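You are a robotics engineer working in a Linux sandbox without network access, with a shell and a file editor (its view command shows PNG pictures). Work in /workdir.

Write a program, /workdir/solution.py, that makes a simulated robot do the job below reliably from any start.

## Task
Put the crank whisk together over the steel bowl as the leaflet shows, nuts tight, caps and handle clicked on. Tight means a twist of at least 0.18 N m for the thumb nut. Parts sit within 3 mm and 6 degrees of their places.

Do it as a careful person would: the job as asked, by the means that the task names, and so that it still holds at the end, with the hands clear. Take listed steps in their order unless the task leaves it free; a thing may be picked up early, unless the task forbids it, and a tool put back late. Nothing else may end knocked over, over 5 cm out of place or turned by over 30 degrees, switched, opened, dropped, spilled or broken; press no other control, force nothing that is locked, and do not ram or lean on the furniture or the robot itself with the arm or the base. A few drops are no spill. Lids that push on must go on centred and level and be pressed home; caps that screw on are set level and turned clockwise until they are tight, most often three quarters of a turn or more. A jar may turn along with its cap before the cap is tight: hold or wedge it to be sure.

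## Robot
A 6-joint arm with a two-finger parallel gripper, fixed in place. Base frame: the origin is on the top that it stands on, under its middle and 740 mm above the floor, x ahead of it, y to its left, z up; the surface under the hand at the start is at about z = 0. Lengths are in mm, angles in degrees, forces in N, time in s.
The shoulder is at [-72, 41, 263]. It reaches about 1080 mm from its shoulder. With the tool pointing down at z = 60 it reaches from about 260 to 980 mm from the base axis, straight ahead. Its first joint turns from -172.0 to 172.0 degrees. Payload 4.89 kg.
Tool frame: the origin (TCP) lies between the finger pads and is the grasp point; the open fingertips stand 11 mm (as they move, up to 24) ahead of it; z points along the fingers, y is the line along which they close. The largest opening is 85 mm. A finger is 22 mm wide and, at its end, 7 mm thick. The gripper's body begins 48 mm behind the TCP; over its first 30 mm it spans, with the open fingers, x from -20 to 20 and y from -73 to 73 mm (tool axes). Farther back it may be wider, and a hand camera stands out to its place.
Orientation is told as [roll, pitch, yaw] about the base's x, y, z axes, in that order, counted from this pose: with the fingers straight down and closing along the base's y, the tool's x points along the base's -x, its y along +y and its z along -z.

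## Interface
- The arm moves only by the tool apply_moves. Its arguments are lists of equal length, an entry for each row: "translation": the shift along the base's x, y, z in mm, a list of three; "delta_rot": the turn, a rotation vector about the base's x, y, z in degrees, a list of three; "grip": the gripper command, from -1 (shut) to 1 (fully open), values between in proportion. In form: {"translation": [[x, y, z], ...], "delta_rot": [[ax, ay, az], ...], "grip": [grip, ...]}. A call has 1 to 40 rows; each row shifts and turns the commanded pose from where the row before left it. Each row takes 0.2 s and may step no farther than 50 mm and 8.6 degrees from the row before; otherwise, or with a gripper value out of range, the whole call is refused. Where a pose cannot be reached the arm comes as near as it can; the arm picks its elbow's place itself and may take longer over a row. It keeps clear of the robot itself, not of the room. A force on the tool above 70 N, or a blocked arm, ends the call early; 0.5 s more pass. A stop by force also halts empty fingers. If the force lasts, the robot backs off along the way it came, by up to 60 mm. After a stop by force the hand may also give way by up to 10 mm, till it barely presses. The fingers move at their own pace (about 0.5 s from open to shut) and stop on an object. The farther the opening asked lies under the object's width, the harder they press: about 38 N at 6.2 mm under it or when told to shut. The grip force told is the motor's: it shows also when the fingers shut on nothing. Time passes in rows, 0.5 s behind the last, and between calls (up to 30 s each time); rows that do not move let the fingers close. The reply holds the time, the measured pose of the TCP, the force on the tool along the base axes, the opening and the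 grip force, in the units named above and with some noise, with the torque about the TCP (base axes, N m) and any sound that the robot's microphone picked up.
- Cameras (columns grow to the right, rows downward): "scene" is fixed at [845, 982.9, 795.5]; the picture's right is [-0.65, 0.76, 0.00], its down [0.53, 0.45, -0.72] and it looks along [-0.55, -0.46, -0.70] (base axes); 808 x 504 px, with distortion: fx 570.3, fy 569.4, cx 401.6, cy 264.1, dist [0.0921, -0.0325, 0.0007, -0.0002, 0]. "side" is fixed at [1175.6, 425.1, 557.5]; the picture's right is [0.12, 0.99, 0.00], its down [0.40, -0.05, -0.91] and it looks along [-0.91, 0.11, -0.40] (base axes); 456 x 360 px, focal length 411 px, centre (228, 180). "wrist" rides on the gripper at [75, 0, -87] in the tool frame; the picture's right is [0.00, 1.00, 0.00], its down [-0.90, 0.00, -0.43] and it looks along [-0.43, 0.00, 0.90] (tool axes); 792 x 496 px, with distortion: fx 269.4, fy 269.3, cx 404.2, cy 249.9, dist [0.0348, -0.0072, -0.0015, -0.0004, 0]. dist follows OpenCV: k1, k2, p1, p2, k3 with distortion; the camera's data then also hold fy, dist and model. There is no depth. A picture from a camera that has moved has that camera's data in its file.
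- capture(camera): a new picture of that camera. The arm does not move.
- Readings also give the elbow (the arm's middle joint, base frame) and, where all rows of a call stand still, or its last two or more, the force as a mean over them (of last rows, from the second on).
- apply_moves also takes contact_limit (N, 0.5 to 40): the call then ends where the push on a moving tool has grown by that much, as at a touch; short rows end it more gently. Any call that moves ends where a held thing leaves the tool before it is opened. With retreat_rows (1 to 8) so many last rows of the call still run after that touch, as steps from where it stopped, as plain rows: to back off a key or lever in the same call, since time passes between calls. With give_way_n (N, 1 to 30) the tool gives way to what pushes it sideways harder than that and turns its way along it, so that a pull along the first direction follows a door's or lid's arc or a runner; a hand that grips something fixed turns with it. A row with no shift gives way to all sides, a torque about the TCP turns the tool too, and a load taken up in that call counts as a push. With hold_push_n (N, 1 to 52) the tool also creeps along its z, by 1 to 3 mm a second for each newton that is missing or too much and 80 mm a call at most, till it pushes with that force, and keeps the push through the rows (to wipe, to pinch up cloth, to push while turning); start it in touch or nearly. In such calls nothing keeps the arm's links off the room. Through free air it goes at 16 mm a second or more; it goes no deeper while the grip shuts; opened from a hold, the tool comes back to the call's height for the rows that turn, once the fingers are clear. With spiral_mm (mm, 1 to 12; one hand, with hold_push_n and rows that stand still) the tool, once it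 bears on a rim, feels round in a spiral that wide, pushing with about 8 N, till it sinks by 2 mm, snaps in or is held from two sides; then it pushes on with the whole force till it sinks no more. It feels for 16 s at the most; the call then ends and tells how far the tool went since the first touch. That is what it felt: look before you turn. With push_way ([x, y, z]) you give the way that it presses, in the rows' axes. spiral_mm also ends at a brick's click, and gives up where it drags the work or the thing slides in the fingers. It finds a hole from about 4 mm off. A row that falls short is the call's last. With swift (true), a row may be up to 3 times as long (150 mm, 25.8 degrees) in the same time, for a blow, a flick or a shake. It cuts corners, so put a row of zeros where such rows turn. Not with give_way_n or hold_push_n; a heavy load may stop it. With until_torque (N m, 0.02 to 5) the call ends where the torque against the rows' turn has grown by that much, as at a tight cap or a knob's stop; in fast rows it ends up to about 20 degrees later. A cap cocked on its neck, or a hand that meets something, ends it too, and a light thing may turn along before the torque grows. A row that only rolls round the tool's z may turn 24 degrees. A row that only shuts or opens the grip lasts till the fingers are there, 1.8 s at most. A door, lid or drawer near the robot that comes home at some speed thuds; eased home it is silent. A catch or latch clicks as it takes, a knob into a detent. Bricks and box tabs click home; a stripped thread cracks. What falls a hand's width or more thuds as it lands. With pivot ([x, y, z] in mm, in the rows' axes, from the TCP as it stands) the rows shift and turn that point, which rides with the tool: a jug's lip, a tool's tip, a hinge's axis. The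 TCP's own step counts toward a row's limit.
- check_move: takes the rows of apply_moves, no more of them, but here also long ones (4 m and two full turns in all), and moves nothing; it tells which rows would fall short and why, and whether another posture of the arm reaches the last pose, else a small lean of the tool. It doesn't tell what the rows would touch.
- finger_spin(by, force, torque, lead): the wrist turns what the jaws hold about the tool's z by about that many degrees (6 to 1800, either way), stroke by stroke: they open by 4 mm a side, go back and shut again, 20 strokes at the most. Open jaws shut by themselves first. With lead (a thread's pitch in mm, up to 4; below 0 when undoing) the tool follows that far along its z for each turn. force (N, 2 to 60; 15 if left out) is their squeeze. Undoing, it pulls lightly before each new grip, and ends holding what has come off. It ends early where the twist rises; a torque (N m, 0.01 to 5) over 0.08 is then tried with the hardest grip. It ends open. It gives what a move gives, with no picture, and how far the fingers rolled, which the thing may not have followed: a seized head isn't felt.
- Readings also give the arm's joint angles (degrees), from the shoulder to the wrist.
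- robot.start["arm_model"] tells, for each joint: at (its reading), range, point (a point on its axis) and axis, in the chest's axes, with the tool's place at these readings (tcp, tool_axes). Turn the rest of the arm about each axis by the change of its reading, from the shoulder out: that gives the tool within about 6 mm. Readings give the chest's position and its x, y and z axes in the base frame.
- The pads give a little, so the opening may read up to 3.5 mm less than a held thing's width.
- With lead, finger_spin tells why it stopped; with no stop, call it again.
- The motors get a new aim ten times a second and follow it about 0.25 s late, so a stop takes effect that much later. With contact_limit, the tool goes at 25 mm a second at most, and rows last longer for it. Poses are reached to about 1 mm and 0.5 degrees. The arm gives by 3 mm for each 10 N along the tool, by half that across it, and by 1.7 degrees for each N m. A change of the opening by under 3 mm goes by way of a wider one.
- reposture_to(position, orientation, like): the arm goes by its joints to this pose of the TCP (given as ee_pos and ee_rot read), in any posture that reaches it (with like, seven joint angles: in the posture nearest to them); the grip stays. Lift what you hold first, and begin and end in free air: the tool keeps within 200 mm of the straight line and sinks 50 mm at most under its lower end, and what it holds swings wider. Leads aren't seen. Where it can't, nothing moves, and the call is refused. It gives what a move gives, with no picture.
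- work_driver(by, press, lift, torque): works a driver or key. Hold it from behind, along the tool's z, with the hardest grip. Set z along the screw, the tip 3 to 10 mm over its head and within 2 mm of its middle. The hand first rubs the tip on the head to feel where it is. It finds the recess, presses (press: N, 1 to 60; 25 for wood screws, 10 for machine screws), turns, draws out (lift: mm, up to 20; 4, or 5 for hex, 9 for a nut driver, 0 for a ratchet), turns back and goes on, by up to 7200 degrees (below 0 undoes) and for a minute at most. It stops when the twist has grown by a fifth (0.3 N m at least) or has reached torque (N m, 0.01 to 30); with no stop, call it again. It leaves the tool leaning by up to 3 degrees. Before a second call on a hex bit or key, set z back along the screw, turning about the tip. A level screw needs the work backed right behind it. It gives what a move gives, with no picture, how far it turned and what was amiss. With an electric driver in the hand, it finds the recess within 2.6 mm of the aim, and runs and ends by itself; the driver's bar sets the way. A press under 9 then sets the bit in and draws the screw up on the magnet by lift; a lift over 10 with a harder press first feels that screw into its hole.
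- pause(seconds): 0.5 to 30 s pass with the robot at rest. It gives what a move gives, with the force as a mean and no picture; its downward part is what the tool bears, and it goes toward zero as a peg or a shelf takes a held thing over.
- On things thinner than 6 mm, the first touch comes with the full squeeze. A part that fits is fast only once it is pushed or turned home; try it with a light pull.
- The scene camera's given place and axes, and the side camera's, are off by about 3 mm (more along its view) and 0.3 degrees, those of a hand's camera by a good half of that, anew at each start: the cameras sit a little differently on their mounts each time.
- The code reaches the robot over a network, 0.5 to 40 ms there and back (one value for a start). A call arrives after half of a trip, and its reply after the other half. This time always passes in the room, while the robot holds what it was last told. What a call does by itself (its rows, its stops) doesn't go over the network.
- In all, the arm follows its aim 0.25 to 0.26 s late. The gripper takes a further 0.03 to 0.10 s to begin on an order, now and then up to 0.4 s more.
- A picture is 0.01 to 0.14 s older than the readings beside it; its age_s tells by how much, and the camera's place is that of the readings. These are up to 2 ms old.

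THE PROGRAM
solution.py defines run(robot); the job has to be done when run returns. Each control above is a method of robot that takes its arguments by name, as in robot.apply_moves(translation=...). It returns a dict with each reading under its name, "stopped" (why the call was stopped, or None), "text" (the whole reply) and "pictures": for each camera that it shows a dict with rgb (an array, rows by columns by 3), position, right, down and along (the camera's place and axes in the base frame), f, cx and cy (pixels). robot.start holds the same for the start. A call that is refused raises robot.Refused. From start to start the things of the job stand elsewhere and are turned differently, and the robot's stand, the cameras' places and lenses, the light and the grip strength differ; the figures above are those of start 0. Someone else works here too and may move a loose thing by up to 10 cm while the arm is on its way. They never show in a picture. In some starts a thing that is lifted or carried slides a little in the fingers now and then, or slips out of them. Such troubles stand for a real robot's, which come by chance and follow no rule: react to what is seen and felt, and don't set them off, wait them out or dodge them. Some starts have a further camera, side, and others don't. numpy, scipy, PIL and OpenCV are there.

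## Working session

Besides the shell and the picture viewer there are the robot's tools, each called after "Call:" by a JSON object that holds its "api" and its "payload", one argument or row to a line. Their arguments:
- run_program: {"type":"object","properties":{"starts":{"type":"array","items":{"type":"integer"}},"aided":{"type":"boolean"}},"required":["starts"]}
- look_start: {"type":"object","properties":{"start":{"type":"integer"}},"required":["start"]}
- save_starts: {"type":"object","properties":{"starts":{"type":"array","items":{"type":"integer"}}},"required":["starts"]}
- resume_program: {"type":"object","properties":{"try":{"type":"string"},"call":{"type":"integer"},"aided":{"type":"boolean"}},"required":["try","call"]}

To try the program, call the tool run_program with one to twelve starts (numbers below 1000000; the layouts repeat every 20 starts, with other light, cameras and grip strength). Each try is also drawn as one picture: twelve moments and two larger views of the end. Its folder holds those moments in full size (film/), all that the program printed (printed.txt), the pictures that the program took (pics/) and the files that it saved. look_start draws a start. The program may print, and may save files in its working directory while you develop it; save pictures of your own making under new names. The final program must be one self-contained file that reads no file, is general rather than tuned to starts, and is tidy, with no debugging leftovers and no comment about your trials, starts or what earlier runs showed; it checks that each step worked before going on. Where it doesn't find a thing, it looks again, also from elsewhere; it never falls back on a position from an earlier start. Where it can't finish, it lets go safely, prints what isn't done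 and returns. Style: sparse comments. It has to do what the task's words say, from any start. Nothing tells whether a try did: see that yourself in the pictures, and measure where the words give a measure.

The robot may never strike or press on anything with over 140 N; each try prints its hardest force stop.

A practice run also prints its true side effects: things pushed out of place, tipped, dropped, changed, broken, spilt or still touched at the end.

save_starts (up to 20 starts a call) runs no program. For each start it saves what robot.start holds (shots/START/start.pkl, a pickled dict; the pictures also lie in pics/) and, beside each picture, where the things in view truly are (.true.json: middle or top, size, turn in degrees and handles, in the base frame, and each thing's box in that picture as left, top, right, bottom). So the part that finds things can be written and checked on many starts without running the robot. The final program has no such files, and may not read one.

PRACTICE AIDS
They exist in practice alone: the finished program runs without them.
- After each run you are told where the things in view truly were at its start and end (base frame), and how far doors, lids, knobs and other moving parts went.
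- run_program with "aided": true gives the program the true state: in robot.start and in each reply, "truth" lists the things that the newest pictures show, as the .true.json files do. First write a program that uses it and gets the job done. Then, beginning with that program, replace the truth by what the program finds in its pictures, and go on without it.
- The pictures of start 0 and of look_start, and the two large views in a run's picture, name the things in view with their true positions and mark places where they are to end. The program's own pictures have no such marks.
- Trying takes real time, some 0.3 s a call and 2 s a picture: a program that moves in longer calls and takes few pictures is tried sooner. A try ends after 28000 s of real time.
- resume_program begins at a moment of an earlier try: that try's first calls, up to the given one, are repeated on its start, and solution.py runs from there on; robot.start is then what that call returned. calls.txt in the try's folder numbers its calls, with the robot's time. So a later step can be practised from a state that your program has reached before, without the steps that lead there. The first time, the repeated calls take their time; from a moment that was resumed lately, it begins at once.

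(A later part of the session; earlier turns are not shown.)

```bash
cd /workdir && ls && wc -l src/*.py
```

```text
__pycache__
cal.py
dev.py
exp_rest.py
geo.py
leaf.py
lib0.py
lib1.py
pics
pq.sh
pr.sh
runs
shots
show.py
solution.py
src
start0
steps1.py
survey0.py
survey1.py
t1.py
t10.py
t11.py
t12.py
t2.py
t3.py
t4.py
t5.py
t6.py
t7.py
t8.py
t9.py
truth.py
v
whisks.pkl
  225 src/a_geometry.py
  106 src/b_parts.py
  178 src/c_vision.py
  204 src/d_finding.py
  133 src/e_arm.py
   74 src/f_room.py
  191 src/g_scene.py
  157 src/h_plans.py
   22 src/z_debug.py
 1290 total
```

```bash
cd /workdir && cat src/a_geometry.py src/b_parts.py
```

```text
"""Assembles the crank whisk over the steel bowl, in the order of the leaflet. Millimetres and degrees."""
import collections
import functools
import itertools

import cv2
import numpy as np
from scipy import ndimage
from scipy.spatial.transform import Rotation

X, Y, Z = np.eye(3)
ZERO = np.zeros(3)
DOWN = np.diag([-1.0, 1.0, -1.0])


class Trouble(Exception):
    """A step did not go as meant."""


# ---------------------------------------------------------------- geometry

def norm(v):
    return np.linalg.norm(v, axis=-1)


def unit(v):
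    return v / np.maximum(norm(v), 1e-9)[..., None]


def turn(vector):
    return cv2.Rodrigues(np.radians(np.asarray(vector, float)))[0]


def turn_vector(matrix):
    return Rotation.from_matrix(matrix).as_rotvec(degrees=True)


def heading(angle):
    return np.array([np.cos(np.radians(angle)), np.sin(np.radians(angle)), 0.0])


def bearing(v):
    return np.degrees(np.arctan2(v[1], v[0]))


def angle_between(a, b):
    return np.degrees(np.arccos(np.clip(a @ b, -1, 1)))


def wrap(angle, period=360):
    return (angle + period / 2) % period - period / 2


def flat(v):
    return v * (X + Y)


class Pose:
    def __init__(self, p=ZERO, R=np.eye(3)):
        self.p, self.R = np.array(p, float), np.array(R, float)

    def __matmul__(self, other):
        return Pose(self.out(other.p), self.R @ other.R)

    def inverse(self):
        return Pose(-self.p @ self.R, self.R.T)

    def out(self, points):
        return np.asarray(points) @ self.R.T + self.p

    def into(self, points):
        return (np.asarray(points) - self.p) @ self.R

    def shifted(self, by):
        return Pose(self.p + by, self.R)

    def nudged(self, twist):
        return Pose(self.p + twist[:3], turn(twist[3:]) @ self.R)

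    def toward(self, other, share):
        return self.nudged(share * np.r_[other.p - self.p, turn_vector(other.R @ self.R.T)])

    @property
    def axis(self):
        return self.R[:, 2]

    @property
    def yaw(self):
        return bearing(self.R[:, 0])

    @property
    def tilt(self):
        return angle_between(self.axis, Z)


def upright(p, yaw=0.0):
    return Pose(p, turn(yaw * Z))


def along(p, axis):
    x = unit(np.cross(Y if abs(axis[1]) < 0.9 else X, axis))
    return Pose(p, np.c_[x, np.cross(axis, x), axis])


def tool_pose(p, yaw, lean=0.0):
    """Fingers down, the camera behind as seen along yaw; lean tips the fingers forward."""
    return Pose(p, turn(yaw * Z) @ turn(-lean * Y) @ DOWN)


class Solid:
    """A box, or a cylinder along its z, given by its half sizes."""

    def __init__(self, pose, half, round_):
        self.pose, self.half, self.round = pose, np.array(half, float), round_

    def moved(self, pose):
        return Solid(pose @ self.pose, self.half, self.round)

    def hides(self, points, eye):
        o = self.pose.into(eye)
        d = self.pose.into(points) - o + 1e-9
        t = np.sort([(-self.half - o) / d, (self.half - o) / d], axis=0)
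        enter, leave = t[0].max(-1), t[1].min(-1)
        if self.round:
            a, b = (d[..., :2] ** 2).sum(-1), d[..., :2] @ o[:2]
            root = np.sqrt(np.maximum(b * b - a * (o[:2] @ o[:2] - self.half[0] ** 2), 0))
            enter, leave = np.maximum(enter, (-b - root) / a), np.minimum(leave, (-b + root) / a)
        return (enter < leave) & (enter < 1) & (leave > 0)

    def skin(self, gap):
        """Points over the surface, no farther apart than gap."""
        x, y, z = (np.linspace(-h, h, int(np.ceil(2 * h / gap)) + 1) for h in self.half)
        if self.round:
            r = self.half[0]
            rings = [(r, h) for h in z] + [(q, h) for q in np.arange(r - gap, 0, -gap) for h in z[[0, -1]]]
            points = np.vstack([q * circle(max(6, int(6.3 * q / gap) + 1)) + h * Z for q, h in rings])
        else:
            points = np.array(list(itertools.product(x, y, z)))
            points = points[(np.abs(points) > self.half - 1e-6).any(1)]
        return self.pose.out(points)


def circle(count):
    a = (np.arange(count) + 0.5) * 2 * np.pi / count
    return np.c_[np.cos(a), np.sin(a), np.zeros(count)]


def box(x, y, z):
    low, high = np.array([x, y, z], float).T
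    return Solid(Pose((low + high) / 2), (high - low) / 2, False)


def rod(radius, z0, z1, x=0.0, y=0.0):
    return Solid(Pose([x, y, (z0 + z1) / 2]), [radius, radius, (z1 - z0) / 2], True)


class Obstacles:
    def __init__(self, solids):
        self.centres = np.array([solid.pose.p for solid in solids]).reshape(-1, 1, 3)
        self.axes = np.array([solid.pose.R for solid in solids]).reshape(-1, 3, 3)
        self.halves = np.array([solid.half for solid in solids]).reshape(-1, 1, 3)
        self.round = np.array([solid.round for solid in solids], bool)

    def distances(self, points, which=slice(None)):
        q, round_ = np.abs((points - self.centres[which]) @ self.axes[which]), self.round[which]
        q[round_, :, 0] = np.hypot(q[round_, :, 0], q[round_, :, 1])
        q[round_, :, 1] = -1e3
        q -= self.halves[which]
        return norm(np.maximum(q, 0)) + np.minimum(q.max(-1), 0)

    def gap(self, points, radii=0.0, far=40.0):
        """The least distance of these balls from the solids, up to far."""
        middle = (points.min(0) + points.max(0)) / 2
        near = self.distances(middle[None])[:, 0] < (norm(points - middle) + radii).max() + far
        return (self.distances(points, near) - radii).min(initial=far)


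def hidden_by(solids, points, eye):
    hidden = np.zeros(np.shape(points)[:-1], bool)
    for solid in solids:
        hidden |= solid.hides(points, eye)
    return hidden


def rim(radius, z, face=1, x=0.0, y=0.0, hole=False):
    """Edge samples of a circle: place, tangent and the normals of the two faces that meet there."""
    out = circle(int(np.clip(4 * radius, 24, 120)))
    return np.stack([radius * out + [x, y, z], np.cross(Z, out), face * Z + 0 * out, -out if hole else out], 1)


def ridge(a, b, first, second):
    a, b = np.array(a, float), np.array(b, float)
    count = int(np.clip(norm(b - a) / 3, 4, 50))
    return np.array([[a + (b - a) * (i + 0.5) / count, unit(b - a), first, second] for i in range(count)])


def top_ridges(x, y, z):
    return np.vstack([ridge([x[0], v, z], [x[1], v, z], Z, s * Y) for v, s in zip(y, (-1, 1))]
                     + [ridge([u, y[0], z], [u, y[1], z], Z, s * X) for u, s in zip(x, (-1, 1))])


class Shape:
    """Solids for clearance and hiding; edges and the flanks of rods for fitting to pictures."""

    def __init__(self, solids, edges=(), flanks=(), cover=None):
        self.solids, self.flanks = solids, flanks
        self.cover = solids if cover is None else cover
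        self.edges = np.vstack(edges) if len(edges) else np.zeros((0, 4, 3))

    def outline(self, eye, creases):
        """Places, tangents and outward directions of the edges seen from eye, in the shape's axes."""
        place, tangent, first, second = self.edges.transpose(1, 0, 2)
        sight = unit(eye - place)
        a, b = (first * sight).sum(1), (second * sight).sum(1)
        keep = (a * b < 0) | (creases & (a > 0) & (b > 0))
        parts = [np.stack([place, tangent, unit(first + second)], 1)[keep]]
        for flank in self.flanks:
            offset, radius, half = flat(eye - flank.pose.p), flank.half[0], flank.half[2]
            if norm(offset) > 1.5 * radius:
                for side in (-1, 1):
                    out = heading(bearing(offset) + side * np.degrees(np.arccos(radius / norm(offset))))
                    count = max(3, int(half))
                    parts.append(np.array([[flank.pose.p + radius * out + h * Z, Z, out]
                                           for h in (np.arange(count) + 0.5) / count * 2 * half - half]))
        return np.vstack(parts).transpose(1, 0, 2)


# ---------------------------------------------------------------- the parts and the hand

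POST, SPINDLE, TAB, CRANK_ARM = 128.0, 42.0, 64.0, 50.0


def turned(*sections, hole=0.0):
    """A round part from its sections: radius, bottom, top."""
    rods = [rod(*section) for section in sections]
    edges = [rim(r, z, face) for r, low, high in sections for z, face in ((low, -1), (high, 1))]
    if hole:
        edges.append(rim(hole, sections[-1][2], hole=True))
    return Shape(rods, edges, rods)


def both(make):
    return [item for side in (-1, 1) for item in make(side)]


STAND_RODS = both(lambda s: [rod(11, 30, 93, s * POST), rod(4, 93, 158, s * POST)])
CRANK_RODS = [rod(10.6, 10, 45), rod(3, 45, 63, CRANK_ARM)]
RACK_ENDS = both(lambda s: [box((s * 119 - 5, s * 119 + 5), (-33, 33), (8, 104))])
SHEET = Pose(ZERO, turn(59.5 * X))
SHAPES = {
    "stand": Shape(
        [box((-155, 155), (-70, 70), (0, 18)), rod(63, 18, 23), *both(lambda s: [rod(15, 18, 30, s * POST)]), *STAND_RODS],
        [top_ridges((-154.5, 154.5), (-69.5, 69.5), 16.5), *both(lambda s: [rim(11, 93, x=s * POST)])], STAND_RODS),
    "ring": Shape([rod(56, 0, 11)], [rim(56, 11), rim(56, 0, -1), rim(44, 11, hole=True)], [rod(56, 0, 11)]),
    "bowl": Shape([rod(44, 0, 12), rod(75, 12, 30), rod(88, 30, 55), rod(99.5, 55, 103)], [rim(99.5, 102.5)],
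                  cover=[rod(62, 12, 30), rod(80, 30, 55), rod(88, 55, 80), rod(94, 80, 102)]),
    "spacer": turned((11, 0, 40), hole=4.5),
    "bridge": Shape(
        [box((-147, 147), (-29, 29), (0, 12)), box((-20, 20), (29, 84), (0, 12)), rod(9, 12, 16), rod(4, 16, 73)],
        [top_ridges((-147, 147), (-29, 29), 12), top_ridges((-20, 20), (28, 84), 12), rim(11.5, 12, y=TAB, hole=True),
         *both(lambda s: [rim(5, 12, x=s * POST, hole=True), rim(21.25, 12, x=s * SPINDLE, hole=True)])]),
    "nut": turned((14.7, 4, 16), hole=4.4),
    "whisk": Shape([rod(17.5, -99, -72), rod(11, -72, -55), rod(4.5, -55, -12), rod(20.5, -12, 0), rod(25, 0, 4), rod(4, 4, 32)],
                   [rim(25, 0, -1), rim(25, 4), rim(20.5, -8, -1), rim(16.5, -12, -1)],
                   [rod(25, 0, 4), rod(20.5, -8, 0), rod(2.6, -28, -12), rod(3.6, -39, -28), rod(3.7, 4, 22), rod(3, 22, 32)],
                   [rod(2.6, -39, -12), rod(16.5, -12, -8), rod(20.5, -8, 0), rod(25, 0, 4), rod(3, 4, 32)]),
    "gear": turned((14.3, 0, 10), (9, 10, 18), hole=4.1),
    "cap": turned((8, 0, 12.2)),
    "funnel": Shape([rod(11, 0, 26), rod(21, 26, 38), rod(29, 38, 63)], [rim(29, 63), rim(10.5, 0, -1)],
                    [rod(29, 52, 63), rod(10.8, 2, 22)], [rod(10.5, 0, 28), rod(14, 28, 38), rod(20, 38, 51), rod(29, 51, 63)]),
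    "crank": Shape([rod(29, 0, 10), box((0, 56.5), (-7, 7), (37, 45)), *CRANK_RODS],
                   [rim(29, 10), rim(29, 0, -1), rim(10.6, 45), rim(4.5, 45, hole=True),
                    *both(lambda s: [ridge([10, 7 * s, 45], [50, 7 * s, 45], Z, s * Y),
                                     ridge([10, 7 * s, 37], [50, 7 * s, 37], -Z, s * Y)])], CRANK_RODS),
    "handle": turned((11, 0, 19), (11.7, 19, 33.5)),
    "blue cap": turned((10.5, 0, 14.2)),
    "rack": Shape([box((-124, 124), (-33, 33), (104, 112)), box((-124, 124), (-40, 40), (0, 8)), *RACK_ENDS],
                  [top_ridges((-124, 124), (-33, 33), 112), top_ridges((-124, 124), (-40, 40), 8)]),
    "leaflet": Shape([box((-218, 218), (0, 308), (-10, 8)).moved(SHEET), box((-218, 218), (0, 195), (0, 3))]),
}


class Thing:
    """A thing on the table, or on its host once it is built in."""

    def __init__(self, kind, pose, score=1.0):
        self.kind, self.shape, self.score = kind, SHAPES[kind], score
        self.host, self.seat = None, pose

    @property
    def pose(self):
        return self.seat if self.host is None else self.host.pose @ self.seat

    @pose.setter
    def pose(self, pose):
        self.seat = pose if self.host is None else self.host.pose.inverse() @ pose

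    @property
    def solids(self):
        return [solid.moved(self.pose) for solid in self.shape.solids]

    @property
    def cover(self):
        return [solid.moved(self.pose) for solid in self.shape.cover]


def tip_ahead(width):
    return np.sqrt(57.15 ** 2 - (width / 2 - 6) ** 2) - 32.85


def finger_solids(width):
    tip, half = tip_ahead(width), width / 2
    return both(lambda s: [box((-11, 11), sorted((s * half, s * (half + 8))), (tip - 9, tip)),
                           box((-11, 11), sorted((s * half, s * (half + 13))), (tip - 38, tip - 9))])


def knuckle_solids(width):
    tip, half = tip_ahead(width), width / 2
    return [box((-20, 20), (-63 - 0.14 * width, 63 + 0.14 * width), (-95, -52)),
            *both(lambda s: [box((-14, 14), sorted((s * half, s * (half + 23))), (tip - 46, tip - 35)),
                             box((-19.5, 19.5), sorted((s * 0.5 * half, s * (0.75 * half + 43))), (-52, tip - 44))])]


HOUSING = [rod(39, -150, -88), box((-56, 70), (-17, 17), (-124, -90)), box((66, 100), (-17, 17), (-119, -84))]


@functools.lru_cache(maxsize=None)
def hand_skin(width):
    """Points on the fingers, and on the rest of the hand."""
    return (np.vstack([solid.skin(6) for solid in finger_solids(width)]),
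            np.vstack([solid.skin(13) for solid in knuckle_solids(width) + HOUSING]))
```

```bash
cd /workdir && cat src/c_vision.py src/d_finding.py
```

```text
# ---------------------------------------------------------------- pictures

class View:
    """A picture with its camera; a hand camera's place follows from the tool's pose and the mount."""

    def __init__(self, picture, tool=None, width=0.0, mount=None):
        self.rgb = np.ascontiguousarray(picture["rgb"])
        self.focal = np.array([picture["f"], picture.get("fy", picture["f"])])
        self.centre = np.array([picture["cx"], picture["cy"]])
        self.dist = np.array(picture.get("dist", np.zeros(5)), float)
        self.fixed = Pose(picture["position"], np.c_[picture["right"], picture["down"], picture["along"]])
        self.tool, self.mount, self.width, self.labels = tool, mount, width, None

    @property
    def hand(self):
        return [] if self.tool is None else [solid.moved(self.tool) for solid in finger_solids(self.width) + knuckle_solids(self.width)]

    @property
    def camera(self):
        return self.fixed if self.tool is None else self.tool @ self.mount

    def project(self, points, camera=None):
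        c = (camera or self.camera).into(points)
        x, y = (np.clip(c[..., i] / np.maximum(c[..., 2], 1e-3), -1.9, 1.9) for i in (0, 1))
        k1, k2, p1, p2 = self.dist[:4]
        r2 = x * x + y * y
        gain = 1 + k1 * r2 + k2 * r2 * r2
        return self.centre + self.focal * np.stack([x * gain + 2 * p1 * x * y + p2 * (r2 + 2 * x * x),
                                                    y * gain + p1 * (r2 + 2 * y * y) + 2 * p2 * x * y], -1)

    def rays(self, pixels):
        pixels = np.asarray(pixels, float)
        plain = cv2.undistortPoints(((pixels - self.centre) / self.focal).reshape(-1, 1, 2), np.eye(3), self.dist)
        return unit(np.c_[plain[:, 0], np.ones(len(plain))] @ self.camera.R.T).reshape(*pixels.shape[:-1], 3)

    def at_height(self, pixels, z):
        rays, eye = self.rays(pixels), self.camera.p
        return eye + rays * ((z - eye[2]) / np.minimum(rays[..., 2], -1e-3))[..., None]

    def shows(self, points, solids=(), border=3):
        uv = self.project(points)
        inside = ((uv > border) & (uv < np.array(self.rgb.shape[1::-1]) - 1 - border)).all(-1)
        return inside & ~hidden_by([*self.hand, *solids], points, self.camera.p)

    def contrast(self):
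        """Brightness and two stretched colour differences."""
        mix = np.array([[0.3, 0.5, 0.2], [1.0, -1.0, 0.0], [0.3, 0.3, -0.6]], np.float32)
        return cv2.transform(self.rgb.astype(np.float32), mix)


def sample(image, pixels):
    grid = np.asarray(pixels, np.float32).reshape(-1, 2)
    padded = np.pad(grid, ((0, -len(grid) % 512), (0, 0))).reshape(-1, 512, 2)
    if not len(grid):
        return np.zeros((*np.shape(pixels)[:-1], *image.shape[2:]), np.float32)
    values = cv2.remap(image, padded, None, cv2.INTER_LINEAR, borderMode=cv2.BORDER_REPLICATE)
    return values.reshape(-1, *image.shape[2:])[:len(grid)].reshape(*np.shape(pixels)[:-1], *image.shape[2:])


class Trace:
    """A shape's outline in one view, with the picture's edge strength across each of its samples."""
    STEP = 0.5

    def __init__(self, view, shape, pose, solids, reach, creases=False):
        place, tangent, out = shape.outline(pose.into(view.camera.p), creases)
        own = [solid.moved(pose) for solid in shape.cover]
        seen = view.shows(pose.out(place + 0.8 * out), [*own, *solids])
        self.view, self.place, self.share = view, place[seen], seen.mean() if len(seen) else 0.0
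        points = pose.out(self.place)
        self.pixel = view.project(points)
        ahead = unit(view.project(points + 0.1 * tangent[seen] @ pose.R.T) - self.pixel)
        normal = ahead[:, ::-1] * [1, -1]
        outward = view.project(points + 0.1 * out[seen] @ pose.R.T) - self.pixel
        self.normal = normal * np.where((normal * outward).sum(1) < 0, -1, 1)[:, None]
        self.offsets = np.arange(-reach - 1, reach + 1.01, self.STEP)
        across = self.pixel[:, None] + self.offsets[:, None] * self.normal[:, None]
        image = view.contrast()
        profile = sum(sample(image, across + s * ahead[:, None]) for s in (-1, 0, 1)) / 3
        self.strength = norm(ndimage.gaussian_filter1d(profile, 1.3, axis=1, order=1, mode="nearest")) / self.STEP

    def shift(self, pose, camera=None):
        """How far the samples lie outside their first places, in pixels, at another pose."""
        return ((self.view.project(pose.out(self.place), camera) - self.pixel) * self.normal).sum(-1)

    def slopes(self, pose, ways):
        return 20 * np.array([self.shift(pose.nudged(0.05 * way)) for way in ways]).T

    def score(self, shifts):
        index = np.clip(np.rint((shifts - self.offsets[0]) / self.STEP).astype(int), 0, len(self.offsets) - 1)
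        s = self.strength[np.arange(len(self.place)), index]
        return (s / (s + 8)).sum(-1)

    def nearest_edges(self, spread):
        """The offset of the likeliest edge at each sample, and its weight."""
        s = self.strength
        peak = (s[:, 1:-1] >= s[:, :-2]) & (s[:, 1:-1] > s[:, 2:])
        worth = peak * np.sqrt(s[:, 1:-1]) * np.exp(-0.5 * (self.offsets[1:-1] / spread) ** 2)
        rows, best = np.arange(len(s)), worth.argmax(1) + 1
        a, b, c = s[rows, best - 1], s[rows, best], s[rows, best + 1]
        fine = np.clip(0.5 * (a - c) / np.minimum(a - 2 * b + c, -1e-6), -1, 1)
        return self.offsets[best] + fine * self.STEP, peak.any(1) * b ** 2 / (b ** 2 + 16)


def robust_step(jacobian, offsets, weights, scale, prior, gone=0.0):
    step = np.zeros(jacobian.shape[1])
    for width in (4 * scale, 2 * scale, scale, scale):
        w = weights / (1 + ((offsets - jacobian @ step) / width) ** 2) ** 2
        step = np.linalg.solve(jacobian.T @ (w[:, None] * jacobian) + np.diag(prior), jacobian.T @ (w * offsets) - prior * gone)
    return step


SLIDE = np.eye(6)[:2]
SLIDE_TURN = np.eye(6)[[0, 1, 5]]
SHIFT = np.eye(6)[:3]
FREE = np.eye(6)


def slides(*directions):
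    return np.c_[np.array(directions), np.zeros((len(directions), 3))]


def swings(*axes):
    return np.roll(slides(*axes), 3, axis=1)


def fit(shape, pose, views, ways, solids=(), search=0.0, creases=False, doubt=10.0):
    """Moves a shape along the given twists, by about doubt at most, till its outline lies on the pictures' edges.

    Returns the pose and the share of the outline that is matched."""
    def traces(reach):
        found = [Trace(view, shape, pose, solids, reach, creases) for view in views]
        found = [trace for trace in found if len(trace.place)]
        return found, [trace.slopes(pose, ways) for trace in found]

    if search:
        nearest = min(norm(view.camera.p - pose.p) for view in views)
        pitch = nearest / views[0].focal[0]
        found, slopes = traces(np.ceil(1.5 * search / pitch) + 2)
        steps = np.linspace(-search, search, 2 * int(min(np.ceil(search / pitch), 16)) + 1)
        grid = np.array(list(itertools.product(steps, steps)))
        grid = grid[norm(grid) <= search + 1e-6]
        if found:
            worth = sum(trace.score(grid @ slope[:, :2].T) for trace, slope in zip(found, slopes))
            pose = pose.nudged(grid[worth.argmax()] @ ways[:2])
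    matched, gone = 0.0, np.zeros(len(ways))
    for spread in (3.0, 2.0, 1.2, 1.0):
        found, slopes = traces(np.ceil(2 * spread))
        if sum(len(trace.place) for trace in found) < 12:
            return pose, 0.0
        offsets, weights = np.hstack([trace.nearest_edges(spread) for trace in found])
        jacobian = np.c_[np.vstack(slopes), np.ones(len(offsets))]
        prior = len(offsets) * np.r_[0.006 / np.square(doubt) * np.ones(len(ways)), 0.02]
        step = robust_step(jacobian, offsets, weights, 0.5 * spread, prior, np.r_[gone, 0])
        pose, gone = pose.nudged(step[:-1] @ ways), gone + step[:-1]
        matched = np.mean(weights * (np.abs(offsets - jacobian @ step) < 0.8))
    return pose, matched


def calibrate(mount, views, things):
    """Finds how the hand camera sits on the tool from several views of upright things; changes mount and their poses."""
    for spread in (4.0, 3.0, 2.0, 1.2, 1.0, 1.0):
        blocks, edges = [], []
        for index, thing in enumerate(things):
            others = [solid for other in things if other is not thing for solid in other.cover]
            for trace in (Trace(view, thing.shape, thing.pose, others, np.ceil(2 * spread)) for view in views):
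                if len(trace.place):
                    block = np.zeros((len(trace.place), 6 + 4 * len(things)))
                    block[:, :6] = 20 * np.array([trace.shift(thing.pose, trace.view.tool @ mount.nudged(0.05 * way)) for way in FREE]).T
                    block[:, 6 + 4 * index:10 + 4 * index] = np.c_[trace.slopes(thing.pose, SLIDE_TURN), np.ones(len(block))]
                    blocks.append(block)
                    edges.append(trace.nearest_edges(spread))
        step = robust_step(np.vstack(blocks), *np.hstack(edges), 0.5 * spread, np.r_[0.1, 0.1, 0.1, 5, 5, 5, [0.02, 0.02, 0.02, 5] * len(things)])
        better = mount.nudged(step[:6])
        mount.p, mount.R = better.p, better.R
        for thing, own in zip(things, step[6:].reshape(-1, 4)):
            thing.pose = thing.pose.nudged(own[:3] @ SLIDE_TURN)


# ---------------------------------------------------------------- finding things by their colours

UNSEEN, WOOD, BEECH, TEAL, BLUE, RED, ORANGE, YELLOW, PALE, DARK, OTHER = range(11)


def tints(rgb):
    r, g, b = np.log(cv2.GaussianBlur(rgb.astype(np.float32), (0, 0), 0.6) + 6).transpose(2, 0, 1)
    return np.dstack([r - g, b - g, g])


def table_tint(views, middle):
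    """The table's colour as this camera renders it."""
    points = middle + sheet_of((-300, 300), (-300, 300), 0, 13)
    seen = np.vstack([sample(tints(view.rgb), view.project(points[view.shows(points)])) for view in views])
    warmth = seen[:, 0] - seen[:, 1]
    return np.median(seen[warmth >= np.percentile(warmth, 45)], axis=0) * np.float32([1, 1, 0])


def label_colours(view, tint):
    """Gives each pixel of the view a colour name, judged against the table's colour and brightness."""
    a, b, light = (tints(view.rgb) - tint).transpose(2, 0, 1)
    wood = (np.abs(a) < 0.055) & (np.abs(b + 0.01) < 0.09)

    def spread(image):
        small = cv2.resize(image.astype(np.float32), None, fx=0.125, fy=0.125, interpolation=cv2.INTER_AREA)
        return cv2.GaussianBlur(small, (0, 0), 4) + 0.02 * cv2.GaussianBlur(small, (0, 0), 25)

    shade = light - cv2.resize((spread(light * wood) + 1e-5 * np.median(light)) / (spread(wood) + 1e-5), light.shape[::-1])
    tests = {BLUE: (b > 0.48) & (a < -0.25), TEAL: a < -0.45, RED: (a > 0.6) & (b > -0.12), ORANGE: a > 0.32, YELLOW: b < -0.42,
             DARK: (shade < -0.5) & (b > 0.06), PALE: (b > 0.09) & (a < -0.04), BEECH: (a > 0.065) & (b < -0.06), WOOD: wood}
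    view.labels = np.select(list(tests.values()), list(tests), OTHER).astype(np.uint8)
    height, width = light.shape
    pixels = np.dstack(np.meshgrid(np.arange(1.5, width, 4), np.arange(1.5, height, 4)))
    hand = hidden_by(view.hand, view.camera.p + 400 * view.rays(pixels), view.camera.p).astype(np.uint8)
    view.labels[cv2.resize(cv2.dilate(hand, np.ones((3, 3))), (width, height)) > 0] = UNSEEN
    return view


def sheet_of(x, y, z, gap):
    return np.array([[u, v, z] for u in np.linspace(*x, int(np.ptp(x) / gap) + 2) for v in np.linspace(*y, int(np.ptp(y) / gap) + 2)])


def frame_of(x, y, z):
    points = sheet_of((-x, x), (-y, y), z, 30)
    return points[(np.abs(points[:, :2]) > [x - 1, y - 1]).any(1)]


def hoops(*sizes):
    return np.vstack([radius * circle(int(np.clip(radius, 3, 16))) + z * Z for radius, z in sizes])


def spins(step, period=360):
    return [upright(ZERO, yaw) for yaw in np.arange(0, period, step)]


def whisk_height(tilt):
    """How high the flange of a whisk is whose wires rest on the table."""
    return 81.5 * np.cos(np.radians(tilt)) + 17.5


def whisk_rests():
    return [upright(112 * Z)] + [along(whisk_height(tilt) * Z, turn(tilt * heading(yaw)) @ Z)
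                                 for tilt, step in ((85, 12), (55, 30), (20, 45)) for yaw in range(0, 360, step)]


class Looks:
    """A thing's colours, points in it that show them, points round it that do not, and the ways it may rest."""

    def __init__(self, colours, inner, outer, rests=(Pose(),), stride=1):
        self.colours = tuple(float(colours.get(label, 0)) for label in range(OTHER + 1))
        self.inner, self.outer, self.rests, self.stride = np.vstack(inner), np.vstack(outer), rests, stride


GREY, BLACK, PRINT = {PALE: 1, DARK: 1}, {DARK: 1, PALE: 0.3}, {label: 1 for label in range(TEAL, OTHER + 1)}
LOOKS = {
    "stand": Looks({TEAL: 1}, [frame_of(147, 62, 18)], [frame_of(166, 81, 18)], spins(3, 180), 2),
    "rack": Looks({BEECH: 1}, [frame_of(117, 27, 108), frame_of(117, 33, 6)], [frame_of(135, 44, 108), frame_of(135, 51, 6)],
                  spins(4, 180), 2),
    "bowl": Looks(GREY, [hoops((92, 102), (50, 102), (60, 30))], [hoops((108, 102), (115, 102), (95, 0))], stride=2),
    "bridge": Looks({PALE: 1}, [frame_of(140, 24, 12), sheet_of((-15, 15), (38, 78), 12, 18)],
                    [frame_of(157, 39, 12), sheet_of((-42, 42), (-8, 8), 6, 90), sheet_of((-30, 30), (55, 75), 12, 70)],
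                    spins(4), 2),
    "leaflet": Looks(PRINT, [SHEET.out(frame_of(204, 70, 0) + 76 * Y)], [SHEET.out(frame_of(222, 70, 0) + 76 * Y)[[*range(6), *range(-6, 0)]],
                                                                         np.outer(np.linspace(-200, 200, 15), X) - 10 * Y],
                     [upright(ZERO, side + yaw) for side in range(0, 360, 90) for yaw in (-4, -2, 0, 2, 4)], 2),
    "funnel": Looks({ORANGE: 1, RED: 0.7}, [hoops((23, 60), (22, 54), (12, 42))], [hoops((36, 60), (36, 54))], [Pose(84 * Z)]),
    "ring": Looks({RED: 1}, [hoops((50, 6))], [hoops((34, 6), (66, 6))]),
    "crank": Looks({RED: 1}, [hoops((22, 6)), [[0, 0, 24]], sheet_of((16, 52), (-3, 3), 42, 8)],
                   [hoops((37, 6)), sheet_of((36, 56), (-14, 14), 42, 30)], spins(10)),
    "whisk": Looks({PALE: 1, DARK: 0.6}, [hoops((21, 2), (16, -5)), np.outer([24, 15, -20, -32, -42, -52, -62, -72, -82, -92], Z)],
                   [hoops((33, 2), (17, 16), (17, -26))], whisk_rests()),
    "spacer": Looks(BLACK, [hoops((7, 6), (7, 18), (7, 36))], [hoops((18, 18), (18, 36))]),
    "nut": Looks({PALE: 1, DARK: 0.5}, [hoops((11, 12), (10, 6))], [hoops((21, 12))]),
    "gear": Looks({YELLOW: 1}, [hoops((10, 6), (7, 12))], [hoops((21, 6))]),
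    "cap": Looks(BLACK, [hoops((4.5, 6), (4.5, 12))], [hoops((14, 12))]),
    "handle": Looks({BEECH: 1}, [hoops((7, 6), (7, 18), (7, 30))], [hoops((18, 18), (18, 30))]),
    "blue cap": Looks({BLUE: 1}, [hoops((6, 6), (6, 12))], [hoops((17, 12))]),
}


def likeness(thing, views, solids):
    """The share of a thing's inner points that show its colours, or None if it is out of sight."""
    looks = LOOKS[thing.kind]
    points = thing.pose.out(looks.inner)
    pixels = [view.project(points[view.shows(points, solids)]).round().astype(int) for view in views]
    shown = np.concatenate([view.labels[uv[:, 1], uv[:, 0]] for view, uv in zip(views, pixels)])
    shown = shown[shown != UNSEEN]
    return np.mean(np.array(looks.colours)[shown] > 0) if len(shown) >= 0.4 * len(points) else None


def silhouette(view, solids):
    mask = np.zeros(view.labels.shape, np.uint8)
    for solid in solids:
        points = solid.skin(max(solid.half[:2].max() / 2, 5))
        points = points[view.camera.into(points)[:, 2] > 20]
        if len(points) > 2:
            cv2.fillConvexPoly(mask, cv2.convexHull(view.project(points).round().astype(np.int32)), 1)
    return cv2.dilate(mask, np.ones((5, 5))) > 0


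class Search:
    """Gathers the colours of several views on level slices of the space over a rectangle of the table."""
    PITCH, LAYER, MARGIN = 3.0, 6, 96

    def __init__(self, views, frame, half, known=()):
        self.views, self.labels = views, [view.labels.copy() for view in views]
        self.size = 8 * np.ceil(np.array(half) / self.PITCH / 4).astype(int)
        self.frame = frame @ Pose(np.r_[-(self.size - 1) / 2 * self.PITCH, 0])
        self.known, self.slices, self.sums = [], {}, {}
        for view, labels in zip(views, self.labels):
            labels[silhouette(view, [MOUNT_PLATE, BASE_COLUMN]) & (labels != WOOD) & (labels != RED)] = UNSEEN
        for thing in known:
            self.explain(thing)

    def explain(self, thing):
        """Takes the pixels that a known thing accounts for out of the evidence."""
        own = (np.array(LOOKS[thing.kind].colours) > 0) | (np.arange(OTHER + 1) == OTHER)
        for view, labels in zip(self.views, self.labels):
            mask = silhouette(view, thing.solids)
            labels[mask] *= ~own[labels[mask]]
        self.known.append(thing)
        self.sums = {}

    def evidence(self, colours, layer):
        """For each cell of a slice: the least and the most that the views leave for the share of these colours."""
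        if layer not in self.slices:
            x, y = np.meshgrid(*[np.arange(1.5, count, 4) * self.PITCH for count in self.size])
            points = self.frame.out(np.dstack([x, y, np.full(x.shape, layer * self.LAYER)]))
            self.slices[layer] = [np.float32([*view.project(points).transpose(2, 0, 1), view.focal[0] / norm(points - view.camera.p)])
                                  for view in self.views]
        if (colours, layer) not in self.sums:
            tables = np.pad(np.float32([colours, np.arange(OTHER + 1) > 0]), ((0, 0), (0, 255 - OTHER)))
            total = np.zeros((2, *self.size[::-1]), np.float32)
            for coarse, labels in zip(self.slices[layer], self.labels):
                u, v, weight = (cv2.resize(layer_map, tuple(self.size)) for layer_map in coarse)
                shown = cv2.remap(labels, u, v, cv2.INTER_NEAREST)
                total += [weight * cv2.LUT(shown, table) for table in tables]
            self.sums[colours, layer] = [np.pad((total[0] + 0.08 * doubt) / (total[1] + 0.08), self.MARGIN, constant_values=doubt)
                                         for doubt in (0.0, 0.5)]
        return self.sums[colours, layer]

    def mean(self, looks, points, which):
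        cells = np.rint(points[points[:, 2] > -3] / [self.PITCH, self.PITCH, self.LAYER]).astype(int) + [self.MARGIN, self.MARGIN, 0]
        return sum(self.evidence(looks.colours, k)[which][j:j + self.size[1]:looks.stride, i:i + self.size[0]:looks.stride]
                   for i, j, k in cells) / len(cells)

    def candidates(self, kind, least=0.2, most=4, allowed=lambda thing: True):
        """The places that look most like this kind of thing, best first."""
        looks = LOOKS[kind]
        scores = [self.mean(looks, rest.out(looks.inner), 0) - self.mean(looks, rest.out(looks.outer), 1) for rest in looks.rests]
        best, which = np.max(scores, axis=0), np.argmax(scores, axis=0)
        taken, found = Obstacles([solid for thing in self.known for solid in thing.cover]), []
        while best.max() > least and len(found) < most:
            j, i = np.unravel_index(best.argmax(), best.shape)
            thing = Thing(kind, self.frame @ looks.rests[which[j, i]].shifted(self.PITCH * looks.stride * np.array([i, j, 0])), best[j, i])
            if taken.gap(thing.pose.out(looks.inner.mean(0))[None]) > 1 and allowed(thing):
                found.append(thing)
            cv2.circle(best, (int(i), int(j)), int(max(norm(looks.inner[:, :2]).max(), 15) / self.PITCH / looks.stride) + 1, 0, -1)
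        return found

    def wood(self, layer):
        share = self.evidence(tuple(float(label == WOOD) for label in range(OTHER + 1)), layer)[0]
        return share[self.MARGIN:-self.MARGIN, self.MARGIN:-self.MARGIN]

    def cluttered(self):
        """Whether something is there that no known thing accounts for."""
        share = self.evidence(tuple(float(label > WOOD) for label in range(OTHER + 1)), 1)[0]
        return cv2.erode(share, np.ones((4, 4))).max() > 0.75

    def doubtful(self):
        """Places that are not seen to be bare table."""
        cells = np.argwhere(cv2.blur(self.wood(1), (3, 3))[12:-12, 12:-12] < 0.5)[:, ::-1] + 12
        cells = np.unique(cells // 8, axis=0) * 8 + 3.5
        return self.frame.out(np.c_[cells * self.PITCH, np.full(len(cells), 10)])

    def table(self):
        """The middle and the half sizes of the table top."""
        mask = cv2.morphologyEx((self.wood(0) > 0.55).astype(np.uint8), cv2.MORPH_OPEN, np.ones((9, 9)))
        _, patches, stats, _ = cv2.connectedComponentsWithStats(cv2.dilate(mask, np.ones((51, 51))))
        cells = np.argwhere(mask & (patches == 1 + stats[1:, cv2.CC_STAT_AREA].argmax()))[:, ::-1]
        middle, size, angle = cv2.minAreaRect(np.float32(cells * self.PITCH))
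        return self.frame @ upright([*middle, 0], angle), np.array(size) / 2
```

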